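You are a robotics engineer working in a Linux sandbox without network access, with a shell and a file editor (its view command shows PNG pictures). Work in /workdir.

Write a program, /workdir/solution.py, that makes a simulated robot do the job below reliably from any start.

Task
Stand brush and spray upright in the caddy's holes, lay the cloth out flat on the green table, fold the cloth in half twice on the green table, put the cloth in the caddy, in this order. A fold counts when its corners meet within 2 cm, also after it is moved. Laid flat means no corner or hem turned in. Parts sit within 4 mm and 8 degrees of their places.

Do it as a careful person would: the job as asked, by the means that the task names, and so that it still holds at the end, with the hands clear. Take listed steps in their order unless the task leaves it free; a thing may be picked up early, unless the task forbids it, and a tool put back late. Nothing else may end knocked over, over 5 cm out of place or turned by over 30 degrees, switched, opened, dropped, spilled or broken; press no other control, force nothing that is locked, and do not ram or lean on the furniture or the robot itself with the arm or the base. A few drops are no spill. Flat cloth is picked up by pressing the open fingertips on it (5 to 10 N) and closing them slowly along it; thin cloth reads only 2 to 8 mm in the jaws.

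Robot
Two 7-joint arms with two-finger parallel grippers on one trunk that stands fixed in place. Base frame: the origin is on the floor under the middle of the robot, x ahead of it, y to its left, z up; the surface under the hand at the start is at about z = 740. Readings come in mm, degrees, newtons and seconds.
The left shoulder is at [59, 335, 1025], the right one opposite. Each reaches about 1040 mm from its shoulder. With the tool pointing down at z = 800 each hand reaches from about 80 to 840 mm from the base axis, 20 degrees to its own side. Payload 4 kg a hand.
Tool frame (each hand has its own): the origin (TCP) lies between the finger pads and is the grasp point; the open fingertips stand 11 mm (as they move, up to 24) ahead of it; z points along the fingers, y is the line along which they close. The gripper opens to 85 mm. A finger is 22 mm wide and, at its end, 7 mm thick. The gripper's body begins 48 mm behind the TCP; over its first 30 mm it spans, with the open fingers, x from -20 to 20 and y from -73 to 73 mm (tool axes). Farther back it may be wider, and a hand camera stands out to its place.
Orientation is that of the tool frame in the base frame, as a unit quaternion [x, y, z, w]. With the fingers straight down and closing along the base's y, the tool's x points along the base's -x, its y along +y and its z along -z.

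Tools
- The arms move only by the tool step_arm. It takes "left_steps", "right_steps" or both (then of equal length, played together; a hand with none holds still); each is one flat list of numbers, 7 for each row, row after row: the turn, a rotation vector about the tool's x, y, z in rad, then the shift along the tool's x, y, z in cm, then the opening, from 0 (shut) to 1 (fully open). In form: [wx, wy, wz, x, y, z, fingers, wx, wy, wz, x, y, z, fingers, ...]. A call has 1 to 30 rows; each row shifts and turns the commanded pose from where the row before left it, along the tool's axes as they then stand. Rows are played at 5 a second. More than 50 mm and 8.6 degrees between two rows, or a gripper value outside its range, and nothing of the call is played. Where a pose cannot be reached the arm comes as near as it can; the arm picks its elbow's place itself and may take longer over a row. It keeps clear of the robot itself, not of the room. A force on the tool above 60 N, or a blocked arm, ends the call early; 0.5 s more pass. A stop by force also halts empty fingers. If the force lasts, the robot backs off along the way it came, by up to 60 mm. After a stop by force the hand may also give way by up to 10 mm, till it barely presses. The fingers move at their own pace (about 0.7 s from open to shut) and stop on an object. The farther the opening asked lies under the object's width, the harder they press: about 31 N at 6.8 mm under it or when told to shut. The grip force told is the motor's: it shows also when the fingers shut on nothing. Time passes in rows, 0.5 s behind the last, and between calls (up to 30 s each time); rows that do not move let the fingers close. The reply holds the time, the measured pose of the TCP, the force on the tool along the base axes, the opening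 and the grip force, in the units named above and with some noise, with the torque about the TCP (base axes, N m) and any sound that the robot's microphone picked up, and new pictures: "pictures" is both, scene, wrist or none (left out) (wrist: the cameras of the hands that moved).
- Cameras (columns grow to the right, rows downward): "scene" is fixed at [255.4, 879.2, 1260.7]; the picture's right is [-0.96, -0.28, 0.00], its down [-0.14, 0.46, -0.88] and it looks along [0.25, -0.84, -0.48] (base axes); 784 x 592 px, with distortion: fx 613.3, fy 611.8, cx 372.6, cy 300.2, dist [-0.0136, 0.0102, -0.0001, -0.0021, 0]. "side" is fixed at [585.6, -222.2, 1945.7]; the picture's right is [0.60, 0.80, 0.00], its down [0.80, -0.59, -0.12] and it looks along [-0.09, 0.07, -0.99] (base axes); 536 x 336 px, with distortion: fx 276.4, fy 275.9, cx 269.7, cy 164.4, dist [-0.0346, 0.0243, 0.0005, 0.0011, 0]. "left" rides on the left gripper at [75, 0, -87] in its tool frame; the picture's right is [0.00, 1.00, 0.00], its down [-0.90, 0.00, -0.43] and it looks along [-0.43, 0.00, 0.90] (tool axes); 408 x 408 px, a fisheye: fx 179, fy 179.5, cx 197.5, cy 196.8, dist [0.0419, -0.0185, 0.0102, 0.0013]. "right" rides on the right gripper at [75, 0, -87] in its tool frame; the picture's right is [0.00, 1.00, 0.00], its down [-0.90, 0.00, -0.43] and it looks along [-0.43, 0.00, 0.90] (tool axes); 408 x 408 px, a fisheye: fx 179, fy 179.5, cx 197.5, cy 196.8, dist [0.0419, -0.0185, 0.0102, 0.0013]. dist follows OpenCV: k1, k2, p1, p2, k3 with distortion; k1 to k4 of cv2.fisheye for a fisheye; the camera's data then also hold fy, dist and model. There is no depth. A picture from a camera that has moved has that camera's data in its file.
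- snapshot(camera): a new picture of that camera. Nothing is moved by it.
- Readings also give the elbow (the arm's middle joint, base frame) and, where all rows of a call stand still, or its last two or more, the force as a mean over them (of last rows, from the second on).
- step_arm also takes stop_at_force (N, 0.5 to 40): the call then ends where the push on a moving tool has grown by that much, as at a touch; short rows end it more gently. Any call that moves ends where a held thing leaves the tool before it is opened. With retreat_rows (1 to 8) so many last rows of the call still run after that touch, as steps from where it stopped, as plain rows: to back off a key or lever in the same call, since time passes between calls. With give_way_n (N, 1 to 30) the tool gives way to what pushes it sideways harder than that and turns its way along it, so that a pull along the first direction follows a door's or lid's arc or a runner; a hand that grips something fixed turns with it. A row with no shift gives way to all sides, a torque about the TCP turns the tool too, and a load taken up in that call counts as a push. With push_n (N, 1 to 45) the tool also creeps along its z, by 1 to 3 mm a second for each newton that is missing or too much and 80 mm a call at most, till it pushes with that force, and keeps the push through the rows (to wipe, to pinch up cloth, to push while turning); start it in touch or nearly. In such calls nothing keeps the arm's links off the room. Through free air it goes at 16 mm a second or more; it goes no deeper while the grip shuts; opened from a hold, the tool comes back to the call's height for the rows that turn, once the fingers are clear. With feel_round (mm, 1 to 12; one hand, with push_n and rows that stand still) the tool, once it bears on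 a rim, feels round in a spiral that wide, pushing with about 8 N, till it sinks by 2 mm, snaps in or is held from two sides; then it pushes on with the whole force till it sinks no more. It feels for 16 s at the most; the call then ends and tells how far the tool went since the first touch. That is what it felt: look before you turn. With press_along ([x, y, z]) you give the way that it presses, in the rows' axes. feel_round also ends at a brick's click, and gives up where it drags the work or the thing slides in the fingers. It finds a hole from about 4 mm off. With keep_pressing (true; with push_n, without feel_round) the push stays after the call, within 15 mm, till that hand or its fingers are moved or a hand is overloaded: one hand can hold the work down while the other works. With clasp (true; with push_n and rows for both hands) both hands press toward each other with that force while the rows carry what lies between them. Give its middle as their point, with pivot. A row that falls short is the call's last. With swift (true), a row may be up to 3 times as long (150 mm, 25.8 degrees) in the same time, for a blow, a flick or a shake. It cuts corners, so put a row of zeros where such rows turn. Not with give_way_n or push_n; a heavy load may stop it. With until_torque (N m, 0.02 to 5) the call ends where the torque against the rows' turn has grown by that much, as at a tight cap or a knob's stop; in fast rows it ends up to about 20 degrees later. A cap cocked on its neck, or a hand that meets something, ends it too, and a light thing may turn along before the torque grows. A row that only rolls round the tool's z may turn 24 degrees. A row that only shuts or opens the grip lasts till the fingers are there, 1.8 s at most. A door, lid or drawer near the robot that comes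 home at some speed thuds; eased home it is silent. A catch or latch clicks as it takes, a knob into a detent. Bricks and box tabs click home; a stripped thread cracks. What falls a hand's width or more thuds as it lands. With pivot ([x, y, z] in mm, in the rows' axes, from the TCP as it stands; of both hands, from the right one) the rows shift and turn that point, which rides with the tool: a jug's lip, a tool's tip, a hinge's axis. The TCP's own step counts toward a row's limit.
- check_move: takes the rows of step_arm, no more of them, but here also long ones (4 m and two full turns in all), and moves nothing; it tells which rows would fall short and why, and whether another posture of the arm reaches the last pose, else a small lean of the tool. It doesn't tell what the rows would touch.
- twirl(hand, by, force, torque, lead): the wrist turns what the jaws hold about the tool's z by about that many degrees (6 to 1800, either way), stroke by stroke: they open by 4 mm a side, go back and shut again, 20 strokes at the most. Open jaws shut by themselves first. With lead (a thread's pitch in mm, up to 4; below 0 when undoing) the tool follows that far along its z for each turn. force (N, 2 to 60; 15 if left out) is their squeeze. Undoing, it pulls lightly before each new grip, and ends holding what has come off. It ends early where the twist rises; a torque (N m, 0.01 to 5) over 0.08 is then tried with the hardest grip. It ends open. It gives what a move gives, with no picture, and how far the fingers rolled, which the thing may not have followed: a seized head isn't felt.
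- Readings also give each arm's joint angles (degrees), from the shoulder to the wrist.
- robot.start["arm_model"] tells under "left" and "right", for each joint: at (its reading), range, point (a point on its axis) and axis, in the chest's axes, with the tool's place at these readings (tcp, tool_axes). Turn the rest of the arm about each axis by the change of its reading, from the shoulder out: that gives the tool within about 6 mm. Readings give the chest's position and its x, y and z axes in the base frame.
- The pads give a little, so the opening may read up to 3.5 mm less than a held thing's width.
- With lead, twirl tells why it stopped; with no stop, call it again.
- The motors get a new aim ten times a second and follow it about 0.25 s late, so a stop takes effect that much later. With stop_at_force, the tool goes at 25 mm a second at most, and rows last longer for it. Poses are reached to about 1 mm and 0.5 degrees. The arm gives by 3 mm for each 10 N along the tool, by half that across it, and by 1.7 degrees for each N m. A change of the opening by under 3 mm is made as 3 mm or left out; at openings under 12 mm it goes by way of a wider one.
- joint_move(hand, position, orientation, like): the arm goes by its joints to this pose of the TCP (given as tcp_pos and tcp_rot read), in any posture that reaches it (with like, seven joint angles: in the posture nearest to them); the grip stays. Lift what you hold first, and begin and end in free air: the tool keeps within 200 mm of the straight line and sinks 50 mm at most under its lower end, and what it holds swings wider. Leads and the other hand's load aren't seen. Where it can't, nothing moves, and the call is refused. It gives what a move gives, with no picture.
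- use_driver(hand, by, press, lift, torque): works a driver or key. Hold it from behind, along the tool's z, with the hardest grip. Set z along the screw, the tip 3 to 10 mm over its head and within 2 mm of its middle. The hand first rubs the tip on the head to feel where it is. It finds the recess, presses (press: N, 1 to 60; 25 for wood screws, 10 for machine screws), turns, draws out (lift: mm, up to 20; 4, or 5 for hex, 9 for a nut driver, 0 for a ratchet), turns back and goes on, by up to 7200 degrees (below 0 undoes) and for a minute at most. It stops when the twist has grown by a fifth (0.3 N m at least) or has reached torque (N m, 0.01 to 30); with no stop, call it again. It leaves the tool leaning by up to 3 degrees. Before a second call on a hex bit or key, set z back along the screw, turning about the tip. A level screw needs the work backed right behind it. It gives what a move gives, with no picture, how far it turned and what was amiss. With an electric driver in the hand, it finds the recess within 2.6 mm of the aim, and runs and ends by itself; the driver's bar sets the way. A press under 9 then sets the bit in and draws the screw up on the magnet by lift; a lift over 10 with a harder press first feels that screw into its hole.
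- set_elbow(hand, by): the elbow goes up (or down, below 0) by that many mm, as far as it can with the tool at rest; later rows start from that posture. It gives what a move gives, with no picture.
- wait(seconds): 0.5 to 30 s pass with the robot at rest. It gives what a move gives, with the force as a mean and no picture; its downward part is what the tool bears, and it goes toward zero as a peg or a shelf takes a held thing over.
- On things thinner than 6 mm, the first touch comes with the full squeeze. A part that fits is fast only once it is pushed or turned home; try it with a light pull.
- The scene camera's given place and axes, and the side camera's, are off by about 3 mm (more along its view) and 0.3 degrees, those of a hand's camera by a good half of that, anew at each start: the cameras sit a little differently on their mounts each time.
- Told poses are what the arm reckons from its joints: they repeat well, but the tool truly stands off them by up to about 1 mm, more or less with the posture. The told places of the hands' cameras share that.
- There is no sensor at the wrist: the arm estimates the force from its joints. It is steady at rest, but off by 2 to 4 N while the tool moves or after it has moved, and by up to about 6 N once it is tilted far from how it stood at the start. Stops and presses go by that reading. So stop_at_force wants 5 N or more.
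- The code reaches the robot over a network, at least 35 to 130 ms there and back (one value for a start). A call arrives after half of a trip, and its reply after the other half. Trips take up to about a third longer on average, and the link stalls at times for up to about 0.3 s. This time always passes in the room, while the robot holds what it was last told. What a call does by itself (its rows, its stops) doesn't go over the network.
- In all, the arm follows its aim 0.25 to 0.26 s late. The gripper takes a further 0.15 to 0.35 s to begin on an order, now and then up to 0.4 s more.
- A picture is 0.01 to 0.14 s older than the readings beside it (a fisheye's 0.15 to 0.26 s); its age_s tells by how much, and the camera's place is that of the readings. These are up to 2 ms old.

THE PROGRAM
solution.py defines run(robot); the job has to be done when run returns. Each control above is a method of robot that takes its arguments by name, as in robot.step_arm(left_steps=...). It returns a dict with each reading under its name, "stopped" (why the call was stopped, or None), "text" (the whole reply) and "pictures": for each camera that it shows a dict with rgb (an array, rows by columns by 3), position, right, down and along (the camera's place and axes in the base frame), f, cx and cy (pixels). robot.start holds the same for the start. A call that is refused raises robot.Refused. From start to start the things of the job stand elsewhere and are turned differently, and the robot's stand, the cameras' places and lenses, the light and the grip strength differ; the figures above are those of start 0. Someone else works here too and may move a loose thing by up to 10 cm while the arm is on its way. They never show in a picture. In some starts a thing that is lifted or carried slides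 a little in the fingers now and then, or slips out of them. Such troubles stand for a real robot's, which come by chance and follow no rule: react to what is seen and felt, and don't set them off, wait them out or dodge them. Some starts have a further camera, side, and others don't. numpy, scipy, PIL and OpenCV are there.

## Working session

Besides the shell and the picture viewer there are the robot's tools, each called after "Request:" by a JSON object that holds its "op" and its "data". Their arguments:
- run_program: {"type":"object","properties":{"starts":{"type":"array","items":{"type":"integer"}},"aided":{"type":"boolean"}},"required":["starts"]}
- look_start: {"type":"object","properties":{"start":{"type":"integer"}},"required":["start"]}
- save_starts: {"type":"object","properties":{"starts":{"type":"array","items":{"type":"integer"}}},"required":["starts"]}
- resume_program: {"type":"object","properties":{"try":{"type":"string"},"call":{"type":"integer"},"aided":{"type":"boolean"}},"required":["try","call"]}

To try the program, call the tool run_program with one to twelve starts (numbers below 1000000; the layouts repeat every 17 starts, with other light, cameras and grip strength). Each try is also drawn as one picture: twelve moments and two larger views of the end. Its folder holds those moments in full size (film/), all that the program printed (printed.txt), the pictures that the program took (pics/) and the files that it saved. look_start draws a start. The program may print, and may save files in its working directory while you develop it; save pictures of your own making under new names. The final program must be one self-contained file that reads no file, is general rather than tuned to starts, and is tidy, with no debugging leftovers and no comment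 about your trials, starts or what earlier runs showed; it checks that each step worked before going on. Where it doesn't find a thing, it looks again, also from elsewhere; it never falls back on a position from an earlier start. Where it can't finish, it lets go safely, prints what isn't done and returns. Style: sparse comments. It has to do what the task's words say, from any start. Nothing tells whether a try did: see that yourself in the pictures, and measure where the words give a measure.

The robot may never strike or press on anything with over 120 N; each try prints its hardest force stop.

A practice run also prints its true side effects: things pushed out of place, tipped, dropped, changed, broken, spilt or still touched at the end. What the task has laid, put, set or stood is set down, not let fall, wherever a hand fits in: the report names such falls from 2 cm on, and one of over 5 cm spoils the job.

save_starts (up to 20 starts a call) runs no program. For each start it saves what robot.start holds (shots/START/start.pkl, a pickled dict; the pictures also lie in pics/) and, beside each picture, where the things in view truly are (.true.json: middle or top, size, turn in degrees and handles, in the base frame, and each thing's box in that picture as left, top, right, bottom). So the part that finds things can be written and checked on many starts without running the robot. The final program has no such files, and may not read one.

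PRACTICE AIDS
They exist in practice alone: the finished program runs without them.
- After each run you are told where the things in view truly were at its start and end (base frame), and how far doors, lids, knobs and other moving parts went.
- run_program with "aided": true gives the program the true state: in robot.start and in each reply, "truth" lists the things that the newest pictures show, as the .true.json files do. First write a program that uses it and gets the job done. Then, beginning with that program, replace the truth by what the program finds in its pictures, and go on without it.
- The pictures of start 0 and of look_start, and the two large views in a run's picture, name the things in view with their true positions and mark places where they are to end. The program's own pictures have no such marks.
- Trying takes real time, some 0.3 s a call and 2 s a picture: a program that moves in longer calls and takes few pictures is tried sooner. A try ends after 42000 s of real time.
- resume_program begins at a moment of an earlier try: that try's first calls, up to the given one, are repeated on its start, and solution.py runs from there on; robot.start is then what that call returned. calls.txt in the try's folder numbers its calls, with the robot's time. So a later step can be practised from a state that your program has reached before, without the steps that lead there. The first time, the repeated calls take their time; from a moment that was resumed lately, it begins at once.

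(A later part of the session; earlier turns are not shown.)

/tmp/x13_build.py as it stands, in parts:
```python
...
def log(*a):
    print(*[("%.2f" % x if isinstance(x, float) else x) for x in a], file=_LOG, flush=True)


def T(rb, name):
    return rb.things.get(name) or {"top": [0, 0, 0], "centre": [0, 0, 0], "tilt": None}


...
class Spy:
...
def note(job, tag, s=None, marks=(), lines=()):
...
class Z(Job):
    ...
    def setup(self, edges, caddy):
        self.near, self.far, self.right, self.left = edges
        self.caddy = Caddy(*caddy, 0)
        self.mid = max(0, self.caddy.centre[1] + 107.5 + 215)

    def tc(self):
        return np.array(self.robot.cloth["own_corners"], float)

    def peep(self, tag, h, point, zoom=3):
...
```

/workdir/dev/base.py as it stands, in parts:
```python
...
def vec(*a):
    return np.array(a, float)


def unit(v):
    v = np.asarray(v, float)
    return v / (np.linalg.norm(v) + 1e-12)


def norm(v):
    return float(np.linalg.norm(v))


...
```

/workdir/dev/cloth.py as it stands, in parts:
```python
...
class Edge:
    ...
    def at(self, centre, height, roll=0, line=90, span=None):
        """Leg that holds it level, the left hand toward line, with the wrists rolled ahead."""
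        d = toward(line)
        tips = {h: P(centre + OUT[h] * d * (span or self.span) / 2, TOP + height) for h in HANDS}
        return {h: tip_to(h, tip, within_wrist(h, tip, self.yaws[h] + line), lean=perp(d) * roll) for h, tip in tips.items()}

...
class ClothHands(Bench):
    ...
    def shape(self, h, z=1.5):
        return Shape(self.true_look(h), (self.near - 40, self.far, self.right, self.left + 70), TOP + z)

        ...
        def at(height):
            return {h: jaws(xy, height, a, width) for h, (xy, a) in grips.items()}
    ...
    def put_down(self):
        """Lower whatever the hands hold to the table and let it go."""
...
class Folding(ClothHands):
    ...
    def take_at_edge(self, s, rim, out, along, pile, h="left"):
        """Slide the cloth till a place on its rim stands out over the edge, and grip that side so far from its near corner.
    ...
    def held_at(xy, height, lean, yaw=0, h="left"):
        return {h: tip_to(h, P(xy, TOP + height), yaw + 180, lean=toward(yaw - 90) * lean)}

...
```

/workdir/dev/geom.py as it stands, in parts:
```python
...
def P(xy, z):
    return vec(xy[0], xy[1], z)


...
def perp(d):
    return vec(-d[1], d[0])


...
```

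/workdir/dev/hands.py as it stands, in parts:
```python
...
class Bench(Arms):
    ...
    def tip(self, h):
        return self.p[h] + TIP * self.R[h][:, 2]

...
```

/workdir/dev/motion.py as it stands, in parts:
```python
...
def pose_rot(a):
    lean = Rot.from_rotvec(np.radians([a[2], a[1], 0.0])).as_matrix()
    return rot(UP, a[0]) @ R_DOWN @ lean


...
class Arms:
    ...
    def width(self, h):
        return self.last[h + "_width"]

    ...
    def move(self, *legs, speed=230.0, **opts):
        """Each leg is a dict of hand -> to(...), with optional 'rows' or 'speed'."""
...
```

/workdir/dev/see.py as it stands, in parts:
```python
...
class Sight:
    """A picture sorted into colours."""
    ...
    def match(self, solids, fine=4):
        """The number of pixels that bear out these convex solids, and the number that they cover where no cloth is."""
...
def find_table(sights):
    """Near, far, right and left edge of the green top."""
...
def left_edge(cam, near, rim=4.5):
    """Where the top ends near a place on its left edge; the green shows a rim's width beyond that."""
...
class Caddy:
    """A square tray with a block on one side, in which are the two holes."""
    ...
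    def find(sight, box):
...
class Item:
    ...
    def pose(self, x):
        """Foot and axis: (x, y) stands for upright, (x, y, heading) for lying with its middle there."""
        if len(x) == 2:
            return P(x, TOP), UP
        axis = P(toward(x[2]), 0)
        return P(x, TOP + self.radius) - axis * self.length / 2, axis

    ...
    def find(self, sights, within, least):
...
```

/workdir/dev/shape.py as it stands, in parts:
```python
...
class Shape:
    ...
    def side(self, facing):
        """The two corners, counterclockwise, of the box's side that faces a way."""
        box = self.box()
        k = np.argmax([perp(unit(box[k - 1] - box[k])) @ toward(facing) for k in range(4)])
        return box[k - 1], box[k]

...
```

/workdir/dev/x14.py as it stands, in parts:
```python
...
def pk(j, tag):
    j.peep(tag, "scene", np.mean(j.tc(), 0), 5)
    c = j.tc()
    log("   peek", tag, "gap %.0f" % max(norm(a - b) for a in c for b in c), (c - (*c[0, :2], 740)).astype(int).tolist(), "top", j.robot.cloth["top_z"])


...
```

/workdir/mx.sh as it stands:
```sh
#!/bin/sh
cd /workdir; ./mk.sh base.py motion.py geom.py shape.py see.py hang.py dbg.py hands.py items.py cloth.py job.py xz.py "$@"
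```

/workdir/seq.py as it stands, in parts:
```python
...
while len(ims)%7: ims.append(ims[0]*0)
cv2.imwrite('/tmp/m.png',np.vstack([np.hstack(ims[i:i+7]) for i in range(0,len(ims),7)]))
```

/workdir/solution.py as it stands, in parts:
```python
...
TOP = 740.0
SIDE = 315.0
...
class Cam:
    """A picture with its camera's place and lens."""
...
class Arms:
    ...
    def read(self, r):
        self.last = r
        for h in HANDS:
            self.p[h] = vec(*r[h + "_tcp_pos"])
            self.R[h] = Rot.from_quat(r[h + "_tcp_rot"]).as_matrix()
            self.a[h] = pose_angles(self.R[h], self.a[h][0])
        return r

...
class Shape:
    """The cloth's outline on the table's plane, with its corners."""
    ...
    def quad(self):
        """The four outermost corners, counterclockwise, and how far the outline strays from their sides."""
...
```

```bash
cd /workdir && cat > gaps.py <<'EOF'
import sys,json,numpy as np
for l in sys.stdin:
    k,c=l.split(None,1); c=np.array(json.loads(c))
    print(k,'3-D %.1f'%max(np.linalg.norm(a-b) for a in c for b in c),'level %.1f'%max(np.linalg.norm((a-b)[:2]) for a in c for b in c))
EOF
python3 gaps.py <<'EOF'
153 [[275.0, -248.0, 761.0], [272.0, -245.0, 754.0], [273.0, -247.0, 752.0], [278.0, -249.0, 745.0]]
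154 [[322.0, -200.0, 745.0], [328.0, -195.0, 751.0], [319.0, -195.0, 748.0], [328.0, -198.0, 746.0]]
155 [[274.0, -239.0, 746.0], [277.0, -243.0, 748.0], [272.0, -240.0, 756.0], [281.0, -245.0, 755.0]]
156 [[324.0, -245.0, 761.0], [329.0, -247.0, 750.0], [325.0, -251.0, 750.0], [321.0, -248.0, 751.0]]
157 [[321.0, -249.0, 753.0], [329.0, -245.0, 745.0], [324.0, -245.0, 747.0], [335.0, -259.0, 748.0]]
158 [[267.0, -352.0, 745.0], [280.0, -349.0, 757.0], [270.0, -350.0, 748.0], [273.0, -353.0, 747.0]]
159 [[269.0, -252.0, 746.0], [284.0, -250.0, 751.0], [282.0, -240.0, 747.0], [272.0, -251.0, 747.0]]
160 [[329.0, -245.0, 751.0], [342.0, -247.0, 747.0], [340.0, -244.0, 745.0], [340.0, -244.0, 752.0]]
161 [[278.0, -252.0, 758.0], [277.0, -247.0, 756.0], [309.0, -250.0, 745.0], [329.0, -253.0, 745.0]]
162 [[273.0, -242.0, 752.0], [272.0, -246.0, 748.0], [272.0, -248.0, 746.0], [283.0, -247.0, 753.0]]
163 [[268.0, -243.0, 760.0], [273.0, -235.0, 750.0], [270.0, -234.0, 745.0], [273.0, -243.0, 763.0]]
164 [[385.0, -295.0, 745.0], [387.0, -299.0, 751.0], [376.0, -298.0, 758.0], [388.0, -298.0, 759.0]]
EOF
cat runs/063_start1*/printed.txt; ls runs/063_start161/pics/*.png | tail -22 | xargs -n1 basename | tr '\n' ' '; tail -75 runs/063_start161/calls.txt | tr '\n' ';'; cat runs/063_start161/pics/$(ls runs/063_start161/pics | grep json | tail -1)
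```

```text
153 3-D 16.3 level 7.2
154 3-D 9.8 level 9.5
155 3-D 12.9 level 10.3
156 3-D 12.6 level 8.1
157 3-D 17.9 level 17.8
158 3-D 17.9 level 13.3
159 3-D 17.7 level 17.7
160 3-D 13.7 level 13.2
161 3-D 53.5 level 52.3
162 3-D 13.1 level 11.2
163 3-D 20.3 level 9.5
164 3-D 16.1 level 12.0
182_left.png 183_right.png 185_left.png 187_left.png 190_left.png 191_right.png 193_left.png 195_left.png 200_left.png 210_left.png 211_right.png 213_left.png 221_left.png 232_left.png 233_right.png 235_left.png 242_left.png 249_right.png 256_right.png 257_right.png 258_right.png 259_right.png 147 308.7 s step_arm;148 310.5 s step_arm;149 314.3 s step_arm;150 314.3 s snapshot;151 314.6 s snapshot;152 320.4 s step_arm;153 320.5 s snapshot;154 326.1 s step_arm;155 326.1 s snapshot;156 329.3 s step_arm;157 329.4 s snapshot;158 329.7 s snapshot;159 335.7 s step_arm;160 335.7 s snapshot;161 341.8 s step_arm;162 341.9 s snapshot;163 343.3 s step_arm;164 344.2 s set_elbow;165 347.7 s step_arm;166 347.8 s snapshot;167 349.2 s step_arm;168 349.9 s step_arm;169 362.7 s step_arm;170 364.7 s step_arm;171 367.6 s step_arm;172 372.3 s step_arm;173 374.9 s step_arm;174 378.7 s step_arm;175 378.8 s snapshot;176 379.2 s snapshot;177 382.6 s step_arm;178 382.6 s snapshot;179 383.9 s step_arm;180 384.6 s step_arm;181 385.6 s step_arm;182 389.2 s step_arm;183 390.1 s step_arm;184 393.7 s step_arm;185 393.8 s snapshot;186 398.0 s step_arm;187 401.9 s step_arm;188 403.5 s step_arm;189 405.2 s step_arm;190 409.4 s step_arm;191 410.4 s step_arm;192 412.2 s step_arm;193 414.3 s step_arm;194 417.1 s step_arm;195 417.2 s snapshot;196 417.5 s snapshot;197 419.5 s step_arm;198 419.6 s snapshot;199 421.0 s step_arm;200 421.7 s step_arm;201 422.7 s step_arm;202 426.1 s step_arm;203 427.0 s step_arm;204 430.6 s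 step_arm;205 430.7 s snapshot;206 435.2 s step_arm;207 436.8 s step_arm;208 438.5 s step_arm;209 441.5 s step_arm;210 444.8 s step_arm;211 444.9 s snapshot;212 451.3 s step_arm;213 454.2 s step_arm;214 457.7 s step_arm;215 460.9 s joint_move;216 464.3 s step_arm;217 464.3 s snapshot;218 464.7 s snapshot;219 464.8 s snapshot;220 464.9 s snapshot;221 467.2 s step_arm;{"position": [342.5, -330.2, 1160.5], "right": [0.0025, -1.0, 0.0057], "down": [-0.9023, 0.0003, 0.4312], "along": [-0.4312, -0.0062, -0.9022], "f": 179.0, "cx": 197.5, "cy": 196.8, "fy": 179.5, "dist": [0.0419, -0.0185, 0.0102, 0.0013], "model": "fisheye", "age_s": 0.218}
```

View /workdir/runs/063_start161/film.png

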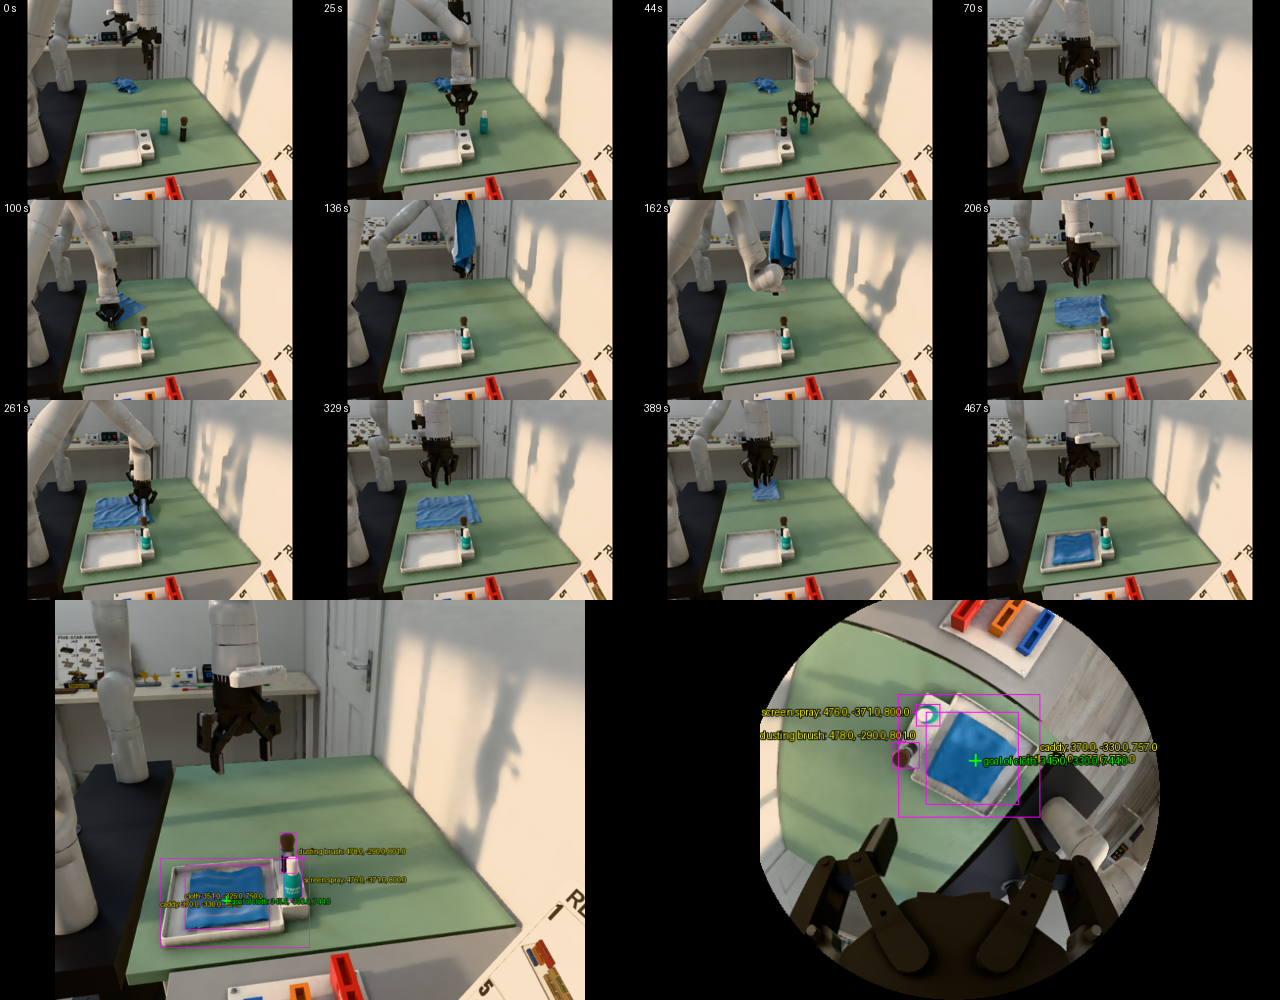

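```bash
cd /workdir && cat > plan.py <<'EOF'
import sys,json,glob,os
exec(open('/workdir/dev/old/r063/solution.py').read())
from PIL import Image
def load(f):
    d=json.load(open(f[:-4]+'.json')); d['rgb']=np.array(Image.open(f).convert('RGB')); return Cam(d)
if __name__=='__main__':
    d=sys.argv[1]; lo=int(sys.argv[2]); hi=int(sys.argv[3]) if len(sys.argv)>3 else 9999; ims=[]
    for f in sorted(glob.glob(f'/workdir/runs/{d}/pics/*_left.png')+glob.glob(f'/workdir/runs/{d}/pics/*_right.png')):
        n=int(os.path.basename(f)[:3])
        if not lo<=n<=hi: continue
        cam=load(f)
        if cam.p[2]<1050 or abs(cam.R[2,2]+0.902)>0.02: continue
        s=Shape(cam,(120,950,-560,560),TOP+3)
        if not s.area or norm(s.centre-cam.p[:2])>190: continue
        c,stray=s.quad(); sides=np.linalg.norm(c-np.roll(c,1,0),axis=1); skew=abs(norm(c[0]-c[2])-norm(c[1]-c[3]))
        print(n,'A%.3f st%.0f sk%.0f'%(s.area/SIDE**2,stray,skew),sides.round(),s.centre.round())
        k=(s.centre-s.origin).astype(int); im=cv2.copyMakeBorder(np.clip(s.image*1.15,0,255).astype(np.uint8),200,200,200,200,0)[k[0]:k[0]+400,k[1]:k[1]+400][::-1,::-1,::-1].copy()
        cv2.putText(im,os.path.basename(f)[:-4],(3,15),0,0.5,(0,0,0),1); ims.append(im)
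    cols=4 if len(ims)<=12 else 6
    while len(ims)%cols: ims.append(ims[0]*0)
    m=np.vstack([np.hstack(ims[i:i+cols]) for i in range(0,len(ims),cols)])
    cv2.imwrite('/tmp/m.png',m if cols==4 else cv2.resize(m,None,fx=0.7,fy=0.7,interpolation=cv2.INTER_AREA))
EOF
python3 plan.py 063_start161 175
```

```text
182 A0.945 st3 sk2 [305. 304. 308. 305.] [424.  -3.]
185 A0.948 st3 sk1 [305. 305. 307. 305.] [424.  -9.]
190 A0.948 st4 sk2 [304. 305. 308. 305.] [424.  -4.]
210 A0.484 st6 sk1 [312. 155. 312. 153.] [356.   3.]
221 A0.489 st3 sk5 [307. 155. 318. 157.] [428. 269.]
232 A0.250 st4 sk2 [157. 163. 156. 160.] [425. 186.]
242 A0.255 st4 sk3 [166. 158. 160. 150.] [438. 347.]
256 A0.252 st4 sk2 [161. 157. 161. 154.] [ 349. -324.]
257 A0.252 st4 sk2 [161. 157. 161. 154.] [ 349. -324.]
258 A0.252 st4 sk2 [160. 156. 161. 154.] [ 349. -324.]
259 A0.252 st4 sk2 [161. 157. 161. 154.] [ 349. -324.]
```

View /tmp/m.png

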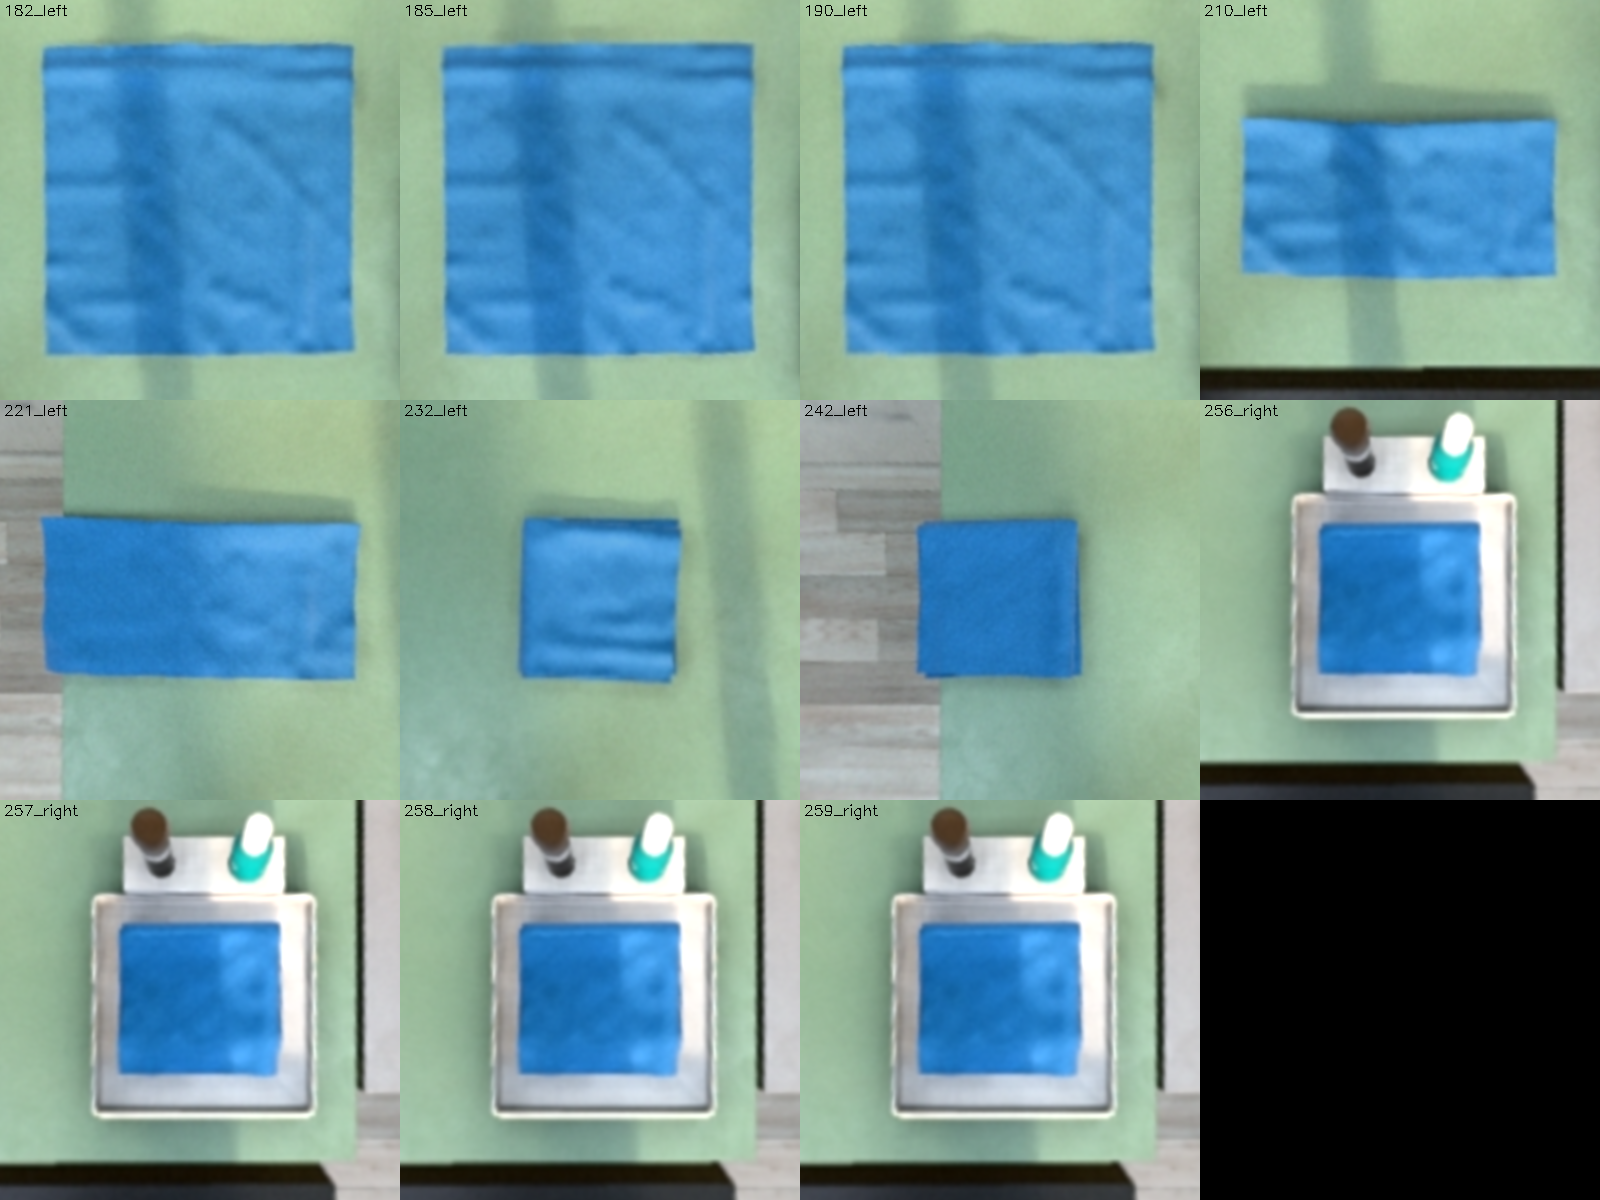

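```bash
cd /workdir && cat > /tmp/h.py <<'EOF'
import glob,os,json,cv2,numpy as np,sys
ims=[]
for d in sorted(glob.glob('/workdir/runs/063_start*')):
    fs=sorted(glob.glob(d+'/pics/*_right.json'))
    f=[f for f in fs if json.load(open(f))['position'][1]<-440 and abs(json.load(open(f))['position'][0]-300)<12][-1]
    im=cv2.imread(f[:-5]+'.png'); b=im.astype(int); m=(b[...,0]-b[...,1]>22)&(b[...,0]-b[...,2]>30)
    ys,xs=np.nonzero(m)
    cy,cx=(int(np.median(ys)),int(np.median(xs))) if len(ys) else (300,200)
    im=cv2.copyMakeBorder(im,60,60,60,60,0)[cy:cy+120,cx:cx+120]
    im=cv2.resize(im,None,fx=3.2,fy=3.2,interpolation=cv2.INTER_CUBIC); cv2.putText(im,d[-3:]+' '+os.path.basename(f)[:3],(3,15),0,0.5,(0,0,255),1); ims.append(im)
cv2.imwrite('/tmp/m.png',np.vstack([np.hstack(ims[i:i+4]) for i in range(0,12,4)]))
EOF
python3 /tmp/h.py; ls runs/063_start161/film
```

```text
00_0s.png
01_25s.png
02_44s.png
03_70s.png
04_100s.png
05_136s.png
06_162s.png
07_206s.png
08_261s.png
09_329s.png
10_389s.png
11_467s.png
```

View /tmp/m.png

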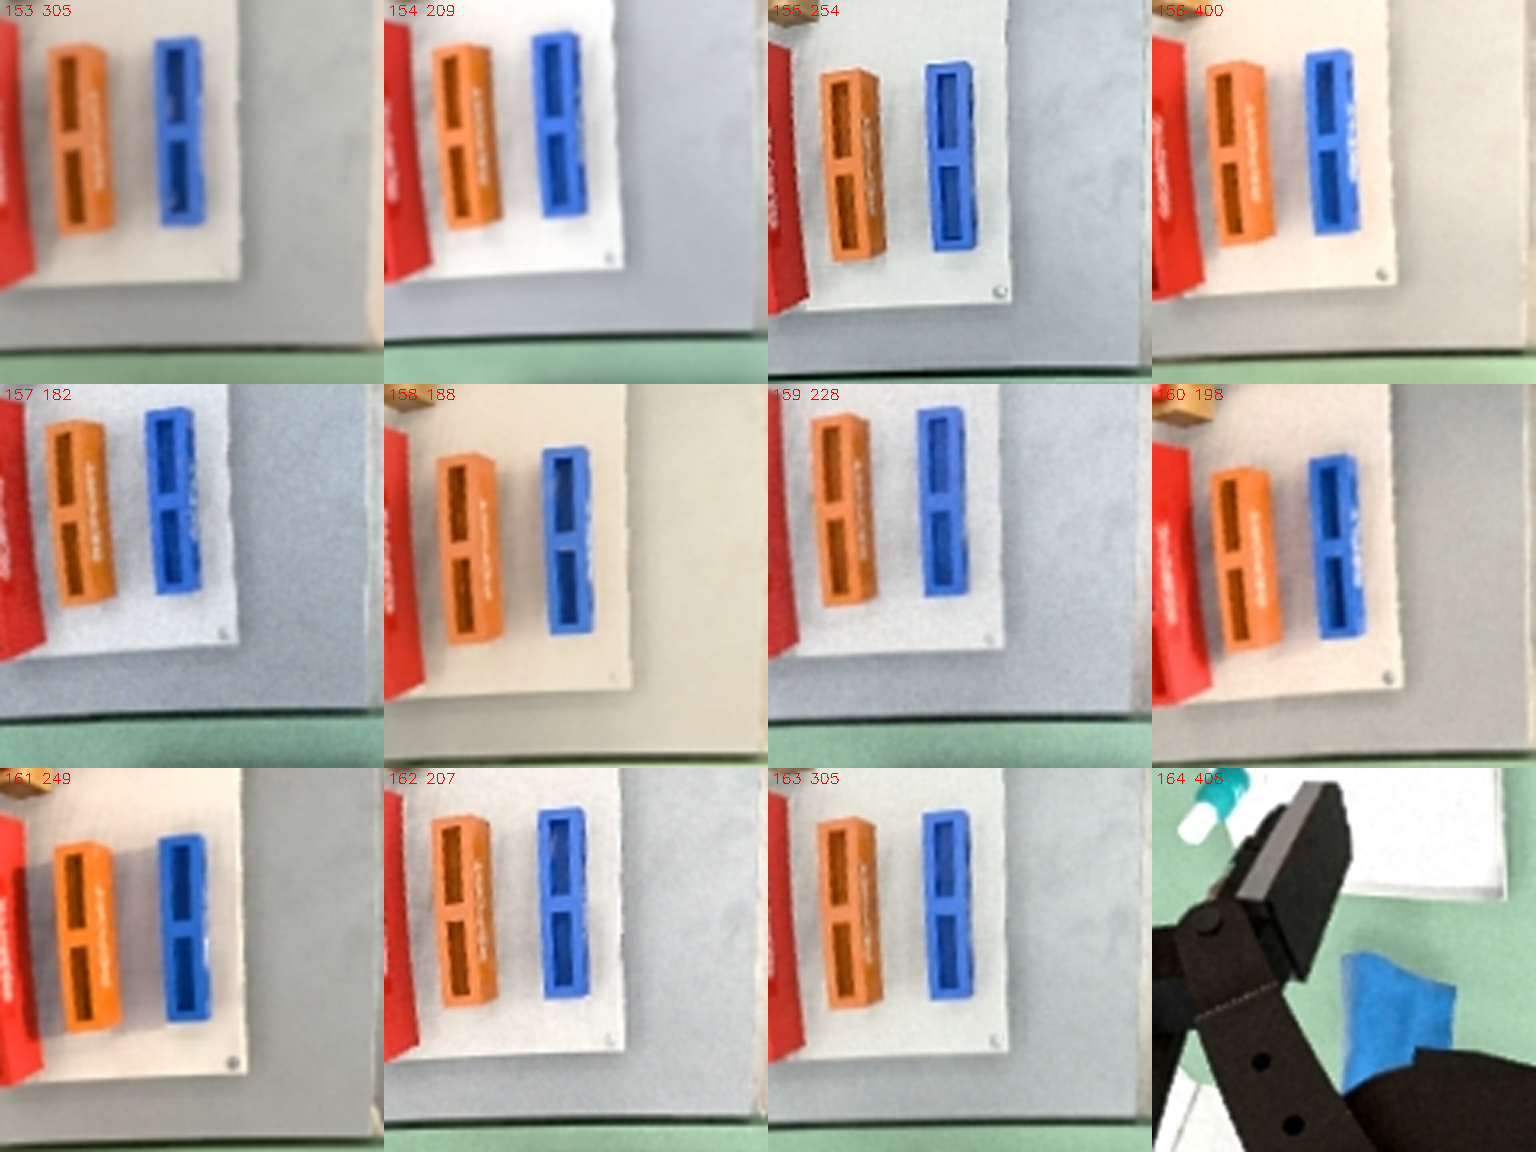

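```bash
cd /workdir && python3 - <<'EOF'
import sys; sys.argv=['x']
exec(open('plan.py').read().split("if __name__")[0])
d='runs/063_start161/pics/'
sights=[Sight(load(f)) for f in sorted(glob.glob(d+'00[3-9]_right.png')+glob.glob(d+'00[3-9]_left.png'))[:2]]
e=find_table(sights); print(e, Caddy.find(sights[0],e).centre)
box=(e[0]-40,e[1],e[2],e[3]+70)
a,b=Shape(load(d+'182_left.png'),box,TOP+3),Shape(load(d+'185_left.png'),box,TOP+3)
err=(b.centre-a.centre)/2; ce=pose_rot((0,0,0)).T@P(err,0); print(err,ce)
cam=load(d+'187_left.png'); cam.p-=pose_rot((160,0,0))@ce; print(left_edge(cam,vec(430,e[3])))
EOF
```

```text
(184, 876, -482, 402) [ 345.74996948 -331.25      ]
[ 0.05740801 -2.98554539] [-0.05740801 -2.98554539  0.        ]
397.36844062805176
```

```bash
cd /workdir && cat > dev/x19.py <<'EOF'


def show(job, tag, cam="scene"):
    job.peep(tag, cam, job.tip("left") + (0, 0, -50), 2.6)
    c = job.tc()
    log("   peek", tag, "gap %.0f" % max(norm(a - b) for a in c for b in c), (c - job.tip("left")).round().astype(int).tolist(), "tip", job.tip("left"), "w", job.width("left"))


def run(robot):
    robot = Spy(robot)
    job = Z(robot)
    job.setup((184, 876, -482, 402), (345.7, -331.2))
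    job.edge, job.camera_error = vec(430, 397.4), vec(-0.06, -2.99, 0)
    h = "left"
    s = job.shape(h, 6)
    note(job, "stow", s)
    fold, corner = s.side(180)
    along = unit(fold - corner)
    if not job.take_at_edge(s, corner + along * 70, perp(along), 66, 6):
        return
    show(job, "shut")
    for y, *pose in ((12, 60, 45), (70, 150, 25), (120, 190, 20)):
        job.move(job.held_at(job.edge - (0, y), *pose), speed=150)
        show(job, "up%d" % pose[0])
    job.move(job.held_at(job.caddy.at(0, 200), 190, 30))
    show(job, "hung")
    for left, *pose in ((-128, 185, 40), (-126, 160, 40), (-88, 149, 38), (-40, 128, 36), (5, 90, 36), (40, 48, 38), (58, 22, 40)):
        job.move(job.held_at(job.caddy.at(-10, left), *pose, job.caddy.yaw), speed=140)
        show(job, "at%d" % pose[0])
    job.put_down()
    show(job, "free")
EOF
./mx.sh x19.py
```

```text
ok
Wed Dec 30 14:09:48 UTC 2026
```

Request:
{"op": "resume_program", "data": {"try": "063_start161", "call": 194, "aided": true}}

```text
start 161: the program ran to its end; ended at 460 s after 39 calls; force stops 0; side effects: none; picture: runs/064_start161/film.png
truly, at the start (base frame, mm): dusting brush middle [641.0, -311.0, 797.0], turned 104.0 degrees; screen spray middle [573.0, -242.0, 796.0], turned 64.0 degrees; cloth middle [437.0, 295.0, 757.0], its own corners [[518.0, 209.0, 742.0], [454.0, 243.0, 741.0], [328.0, 385.0, 741.0], [485.0, 253.0, 759.0]], 22% lying open; green table top [535.0, -40.0, 740.0], turned -90.0 degrees; caddy top [345.0, -330.0, 744.0], turned -90.0 degrees; caddy middle [370.0, -330.0, 757.0], turned -90.0 degrees
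truly, at the end (base frame, mm): dusting brush middle [478.0, -290.0, 801.0], turned 104.0 degrees; screen spray middle [476.0, -371.0, 800.0], turned 84.0 degrees; cloth middle [351.0, -326.0, 748.0], its own corners [[280.0, -252.0, 752.0], [280.0, -246.0, 751.0], [274.0, -253.0, 748.0], [277.0, -253.0, 745.0]], 27% lying open; green table top [535.0, -40.0, 740.0], turned -90.0 degrees; caddy top [345.0, -330.0, 744.0], turned -90.0 degrees; caddy middle [370.0, -330.0, 757.0], turned -90.0 degrees; spam tile middle [500.0, -798.0, 811.0], turned -90.0 degrees; fake review tile middle [425.0, -829.0, 789.0], turned -90.0 degrees; complaint tile middle [500.0, -860.0, 811.0], turned -90.0 degrees
```

```bash
cd /workdir && grep -v "^  #" runs/064_start161/log.txt | cut -c1-220
```

```text
== 01 stow call=1 t=0 real=2811 true [[347, 111, 748], [341, 111, 747], [349, 105, 745], [352, 106, 741]] top 754.0 open 0.27
     area 0.272 whole True [[342.3 111.8] a101 r[21, 149] b2.8 w0.12] [[503.2 103.1] a88 r[153, 161] b4.2 w0.74] [[505.5 258.4] a90 r[157, 153] b3.5 w0.86] [[346.2 263.1] a88 r[149, 157] b4.5 w0.69]
== 02 overhang call=10 t=430.4 real=2875 true [[367, 422, 746], [366, 427, 745], [360, 419, 742], [361, 416, 740]] top 753.0 open 0.27
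     area 0.277 whole True [[361.  260.6] a91 r[153, 33] b3.9 w0.36] [[516.9 265.1] a92 r[157, 153] b3.0 w0.90] [[513.7 424.6] a94 r[149, 29] b3.9 w0.28] [[363.9 425.2] a101 r[25, 149] b2.4 w0.16]
   over 28 25:6 30:5 22:2 19:0
   peek scooped gap 14 [[367, 421, 747], [366, 427, 747], [360, 419, 744], [361, 416, 740]] top 753.00 tip [424.7 403.7 744.5]
   pinched 4.0:37
   peek shut gap 14 [[-58, 17, 4], [-58, 23, 4], [-64, 15, 0], [-63, 12, -4]] tip [424.5 403.7 744.6] w 4.00
   peek up60 gap 29 [[-55, 19, 6], [-54, 28, 3], [-55, 31, -12], [-50, 32, -19]] tip [430.  385.7 800.5] w 4.00
   peek up150 gap 51 [[-53, 19, 11], [-45, 34, 5], [-43, 44, -5], [-21, 52, -11]] tip [429.9 327.  889.3] w 4.00
   peek up190 gap 52 [[-55, 15, 12], [-49, 30, 8], [-35, 49, -3], [-25, 53, -8]] tip [431.3 277.1 930.8] w 4.00
   peek hung gap 46 [[-55, 15, 10], [-44, 35, 1], [-45, 41, -7], [-32, 48, -12]] tip [ 346. -130.  930.] w 4.00
   peek at185 gap 47 [[-54, 17, 8], [-41, 35, -6], [-43, 41, -13], [-28, 48, -16]] tip [ 336.5 -459.3  925.2] w 4.00
   peek at160 gap 50 [[-54, 17, 8], [-39, 37, -7], [-40, 42, -15], [-25, 48, -18]] tip [ 336.4 -458.2  902.9] w 4.00
   peek at149 gap 50 [[-53, 21, 7], [-38, 39, -6], [-38, 45, -15], [-21, 49, -19]] tip [ 334.9 -419.6  887.1] w 4.00
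   peek at128 gap 41 [[-51, 21, 4], [-49, 29, 0], [-44, 38, -15], [-30, 43, -24]] tip [ 336.1 -370.4  868.6] w 4.00
   peek at90 gap 41 [[-54, 17, 7], [-50, 29, 2], [-46, 38, -13], [-37, 41, -22]] tip [ 335.  -326.1  829.7] w 4.00
   peek at48 gap 27 [[-56, 12, 9], [-57, 15, 12], [-60, 19, -2], [-55, 24, -13]] tip [ 335.6 -291.4  788.1] w 4.00
   peek at22 gap 21 [[-54, 17, 7], [-54, 24, 7], [-60, 19, -1], [-56, 22, -13]] tip [ 336.  -273.8  761.6] w 4.00
   peek free gap 10 [[-56, -15, -51], [-56, -9, -52], [-62, -16, -55], [-59, -16, -58]] tip [ 335.7 -237.4  803.3] w 25.90
```

View /workdir/runs/064_start161/tiles.png

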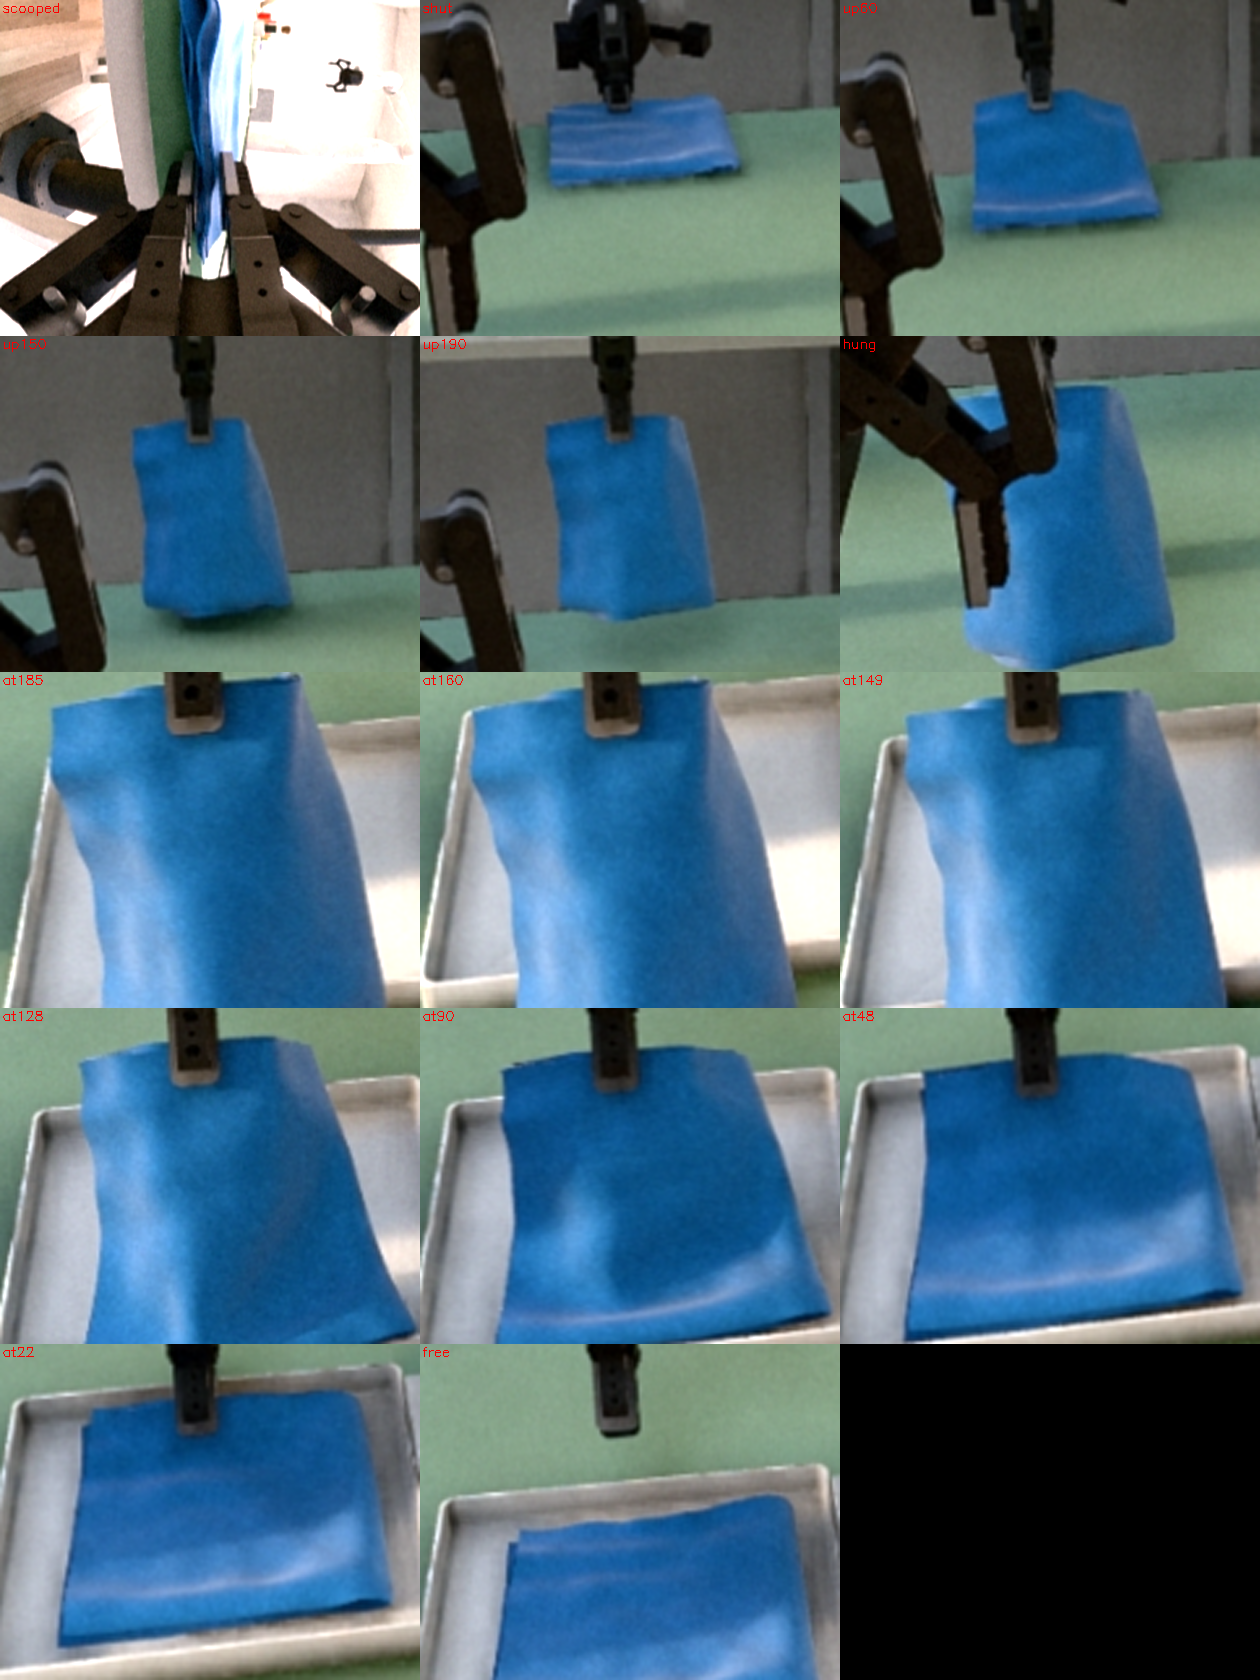

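```bash
cd /workdir && cat > /tmp/t3.py <<'EOF'
import re,glob,json,numpy as np
for f in sorted(glob.glob('/workdir/runs/049_start*/log.txt')+glob.glob('/workdir/runs/05[01]_start*/log.txt')+glob.glob('/workdir/runs/062_start*/log.txt')):
    H=E=None; tip=None
    for l in open(f):
        l=l.strip()
        m=re.search(r'\| l (\[[^\]]*\])',l)
        if m: tip=np.array(json.loads(m.group(1)))
        m=re.match(r'peek hung \d+ (\[\[.*\]\])',l)
        if m: H=np.array(json.loads(m.group(1)))-tip-np.array([0,-12,-20.8])
        m=re.match(r'== \d+ end4.*true (\[\[.*\]\])',l)
        if m: E=np.array(json.loads(m.group(1)))
    if H is None or E is None: continue
    o=np.argsort(-H[:,1])
    print(f.split('/')[3][-3:],'gap %2.0f'%max(np.linalg.norm(a-b) for a in H for b in H),' '.join('(%3.0f %3.0f %3.0f)'%tuple(x) for x in H[o]),'end %2.0f'%max(np.linalg.norm(a-b) for a in E for b in E))
EOF
python3 /tmp/t3.py; ls dev/x*.py | tr '\n' ' '; grep -ln "take_at_edge\|take_faces" dev/x*.py
```

```text
105 gap 53 (-38  56   1) (-65  26  12) (-64  20  19) (-60  13  23) end 14
106 gap 43 (-33  43  -7) (-36  35  -8) (-61  18  11) (-61  16  11) end 13
107 gap 45 (-41  45  -0) (-16  41  -3) (-57  29   3) (-55  20   7) end 13
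108 gap 67 (-20  51  -6) (-43  47  -0) (-63   7  15) (-64   4  14) end 12
109 gap 19 (-55  22   9) (-63  12  15) (-56  11  17) (-52   6  18) end 15
110 gap 45 (-43  46  -1) (-41  36  -2) (-44  35  -2) (-60   7  14) end 13
112 gap 43 (-23  43  -8) (-53  31   1) (-56  26   7) (-57  21   5) end 14
113 gap 55 (-32  39  -4) (-61  16   8) (-57  13  12) (-65  -2  11) end 17
114 gap 38 (-44  34   0) (-58  27   6) (-56  13  15) (-64   5  14) end 16
115 gap 23 (-55  24   6) (-59   7  16) (-54   6   9) (-57   3  15) end 20
116 gap 18 (-51  28   4) (-60  22  10) (-56  16  11) (-58  12  12) end 10
117 gap 31 (-54  25   9) (-53  14  16) (-61  10  16) (-52  -5  15) end 23
118 gap 24 (-57  29   3) (-48  25   4) (-53  20  10) (-63   9  14) end 15
119 gap 70 (-18  55  -8) (-50  34  -4) (-65  20  10) (-59   5  18) end 20
120 gap 27 (-51  26   8) (-58  12   9) (-61   4  14) (-62   4  19) end 18
121 gap 49 (-46  45  -2) (-57  28   3) (-58  25  10) (-61   1  15) end 15
122 gap 36 (-49  27  -6) (-65  20  10) (-65  12  16) (-65   5  17) end 15
123 gap 53 (-25  54   8) (-56  22  10) (-64  18  11) (-53  11  18) end 16
124 gap 62 (-20  56  -4) (-40  37  -2) (-61  20  10) (-51   6  15) end 23
125 gap 30 (-51  28   6) (-63  22   9) (-54  12  13) (-62   2  16) end 16
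126 gap 27 (-51  29   3) (-46  25   7) (-50  12  13) (-61   8  17) end 18
127 gap 54 (-17  45 -11) (-42  45  -2) (-59  19   9) (-56  13   7) end 13
128 gap 15 (-56  23   9) (-49  21   8) (-58  19  13) (-59  13  16) end 14
129 gap 48 (-32  52  -7) (-33  46  -9) (-59  33   6) (-57  13   4) end 17
130 gap 57 (-22  42  -6) (-65  19   8) (-60  15   9) (-66  12  14) end  8
131 gap 39 (-38  38  -4) (-60  29   7) (-63  20  10) (-62  10  10) end 15
132 gap 28 (-54  38  -2) (-47  32  -0) (-62  19  13) (-59  15  13) end  9
135 gap 38 (-44  31  -2) (-57  29   1) (-56  22   5) (-65   8  19) end 15
137 gap 59 (-22  54 -11) (-48  44  -7) (-56  29   7) (-60  16  12) end 16
138 gap 30 (-54  36  -2) (-58  23   6) (-62  20  12) (-56  10  12) end 13
139 gap 20 (-56  34   7) (-60  20  12) (-57  20  -1) (-53  14  13) end 13
140 gap 11 (-55  25   7) (-47  23   3) (-57  20   7) (-55  19   9) end 12
141 gap 29 (-51  30   7) (-62  28  11) (-58  22  11) (-64   4  12) end 24
142 gap 25 (-47  43  -2) (-45  42  -8) (-54  36   4) (-54  28  10) end 12
143 gap 51 (-38  50   0) (-54  23   5) (-58  10  11) (-52   3  15) end 19
144 gap 18 (-57  24  10) (-55  12  16) (-65  10  18) (-58   8  18) end 11
145 gap 49 (-12  54 -13) (-24  42  -5) (-43  41   1) (-46  26   8) end 16
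146 gap 25 (-43  42  -3) (-53  39   4) (-55  33   5) (-62  26   2) end 13
147 gap 48 (-33  50 -10) (-39  37   0) (-59  22   9) (-52  14  15) end 11
148 gap 60 (-23  54  -4) (-47  38  -2) (-64  27  11) (-58  10  18) end 14
149 gap 54 (-29  53   1) (-42  43   6) (-67  16  12) (-59  14  15) end 11
150 gap 36 (-46  30  -4) (-67  18  10) (-59   9  18) (-61   8  20) end 11
151 gap 42 (-34  37   0) (-62  16  15) (-61  11  15) (-62  10  17) end 11
152 gap 49 (-44  40   9) (-63  14   4) (-61  12  12) (-61  -2  -6) end 26
dev/x1.py dev/x10.py dev/x11.py dev/x12.py dev/x13.py dev/x14.py dev/x15.py dev/x16.py dev/x17.py dev/x18.py dev/x19.py dev/x2.py dev/x3.py dev/x4.py dev/x5.py dev/x6.py dev/x7.py dev/x8.py dev/x9.py dev/xb.py dev/xc.py dev/xz.py dev/x19.py
```

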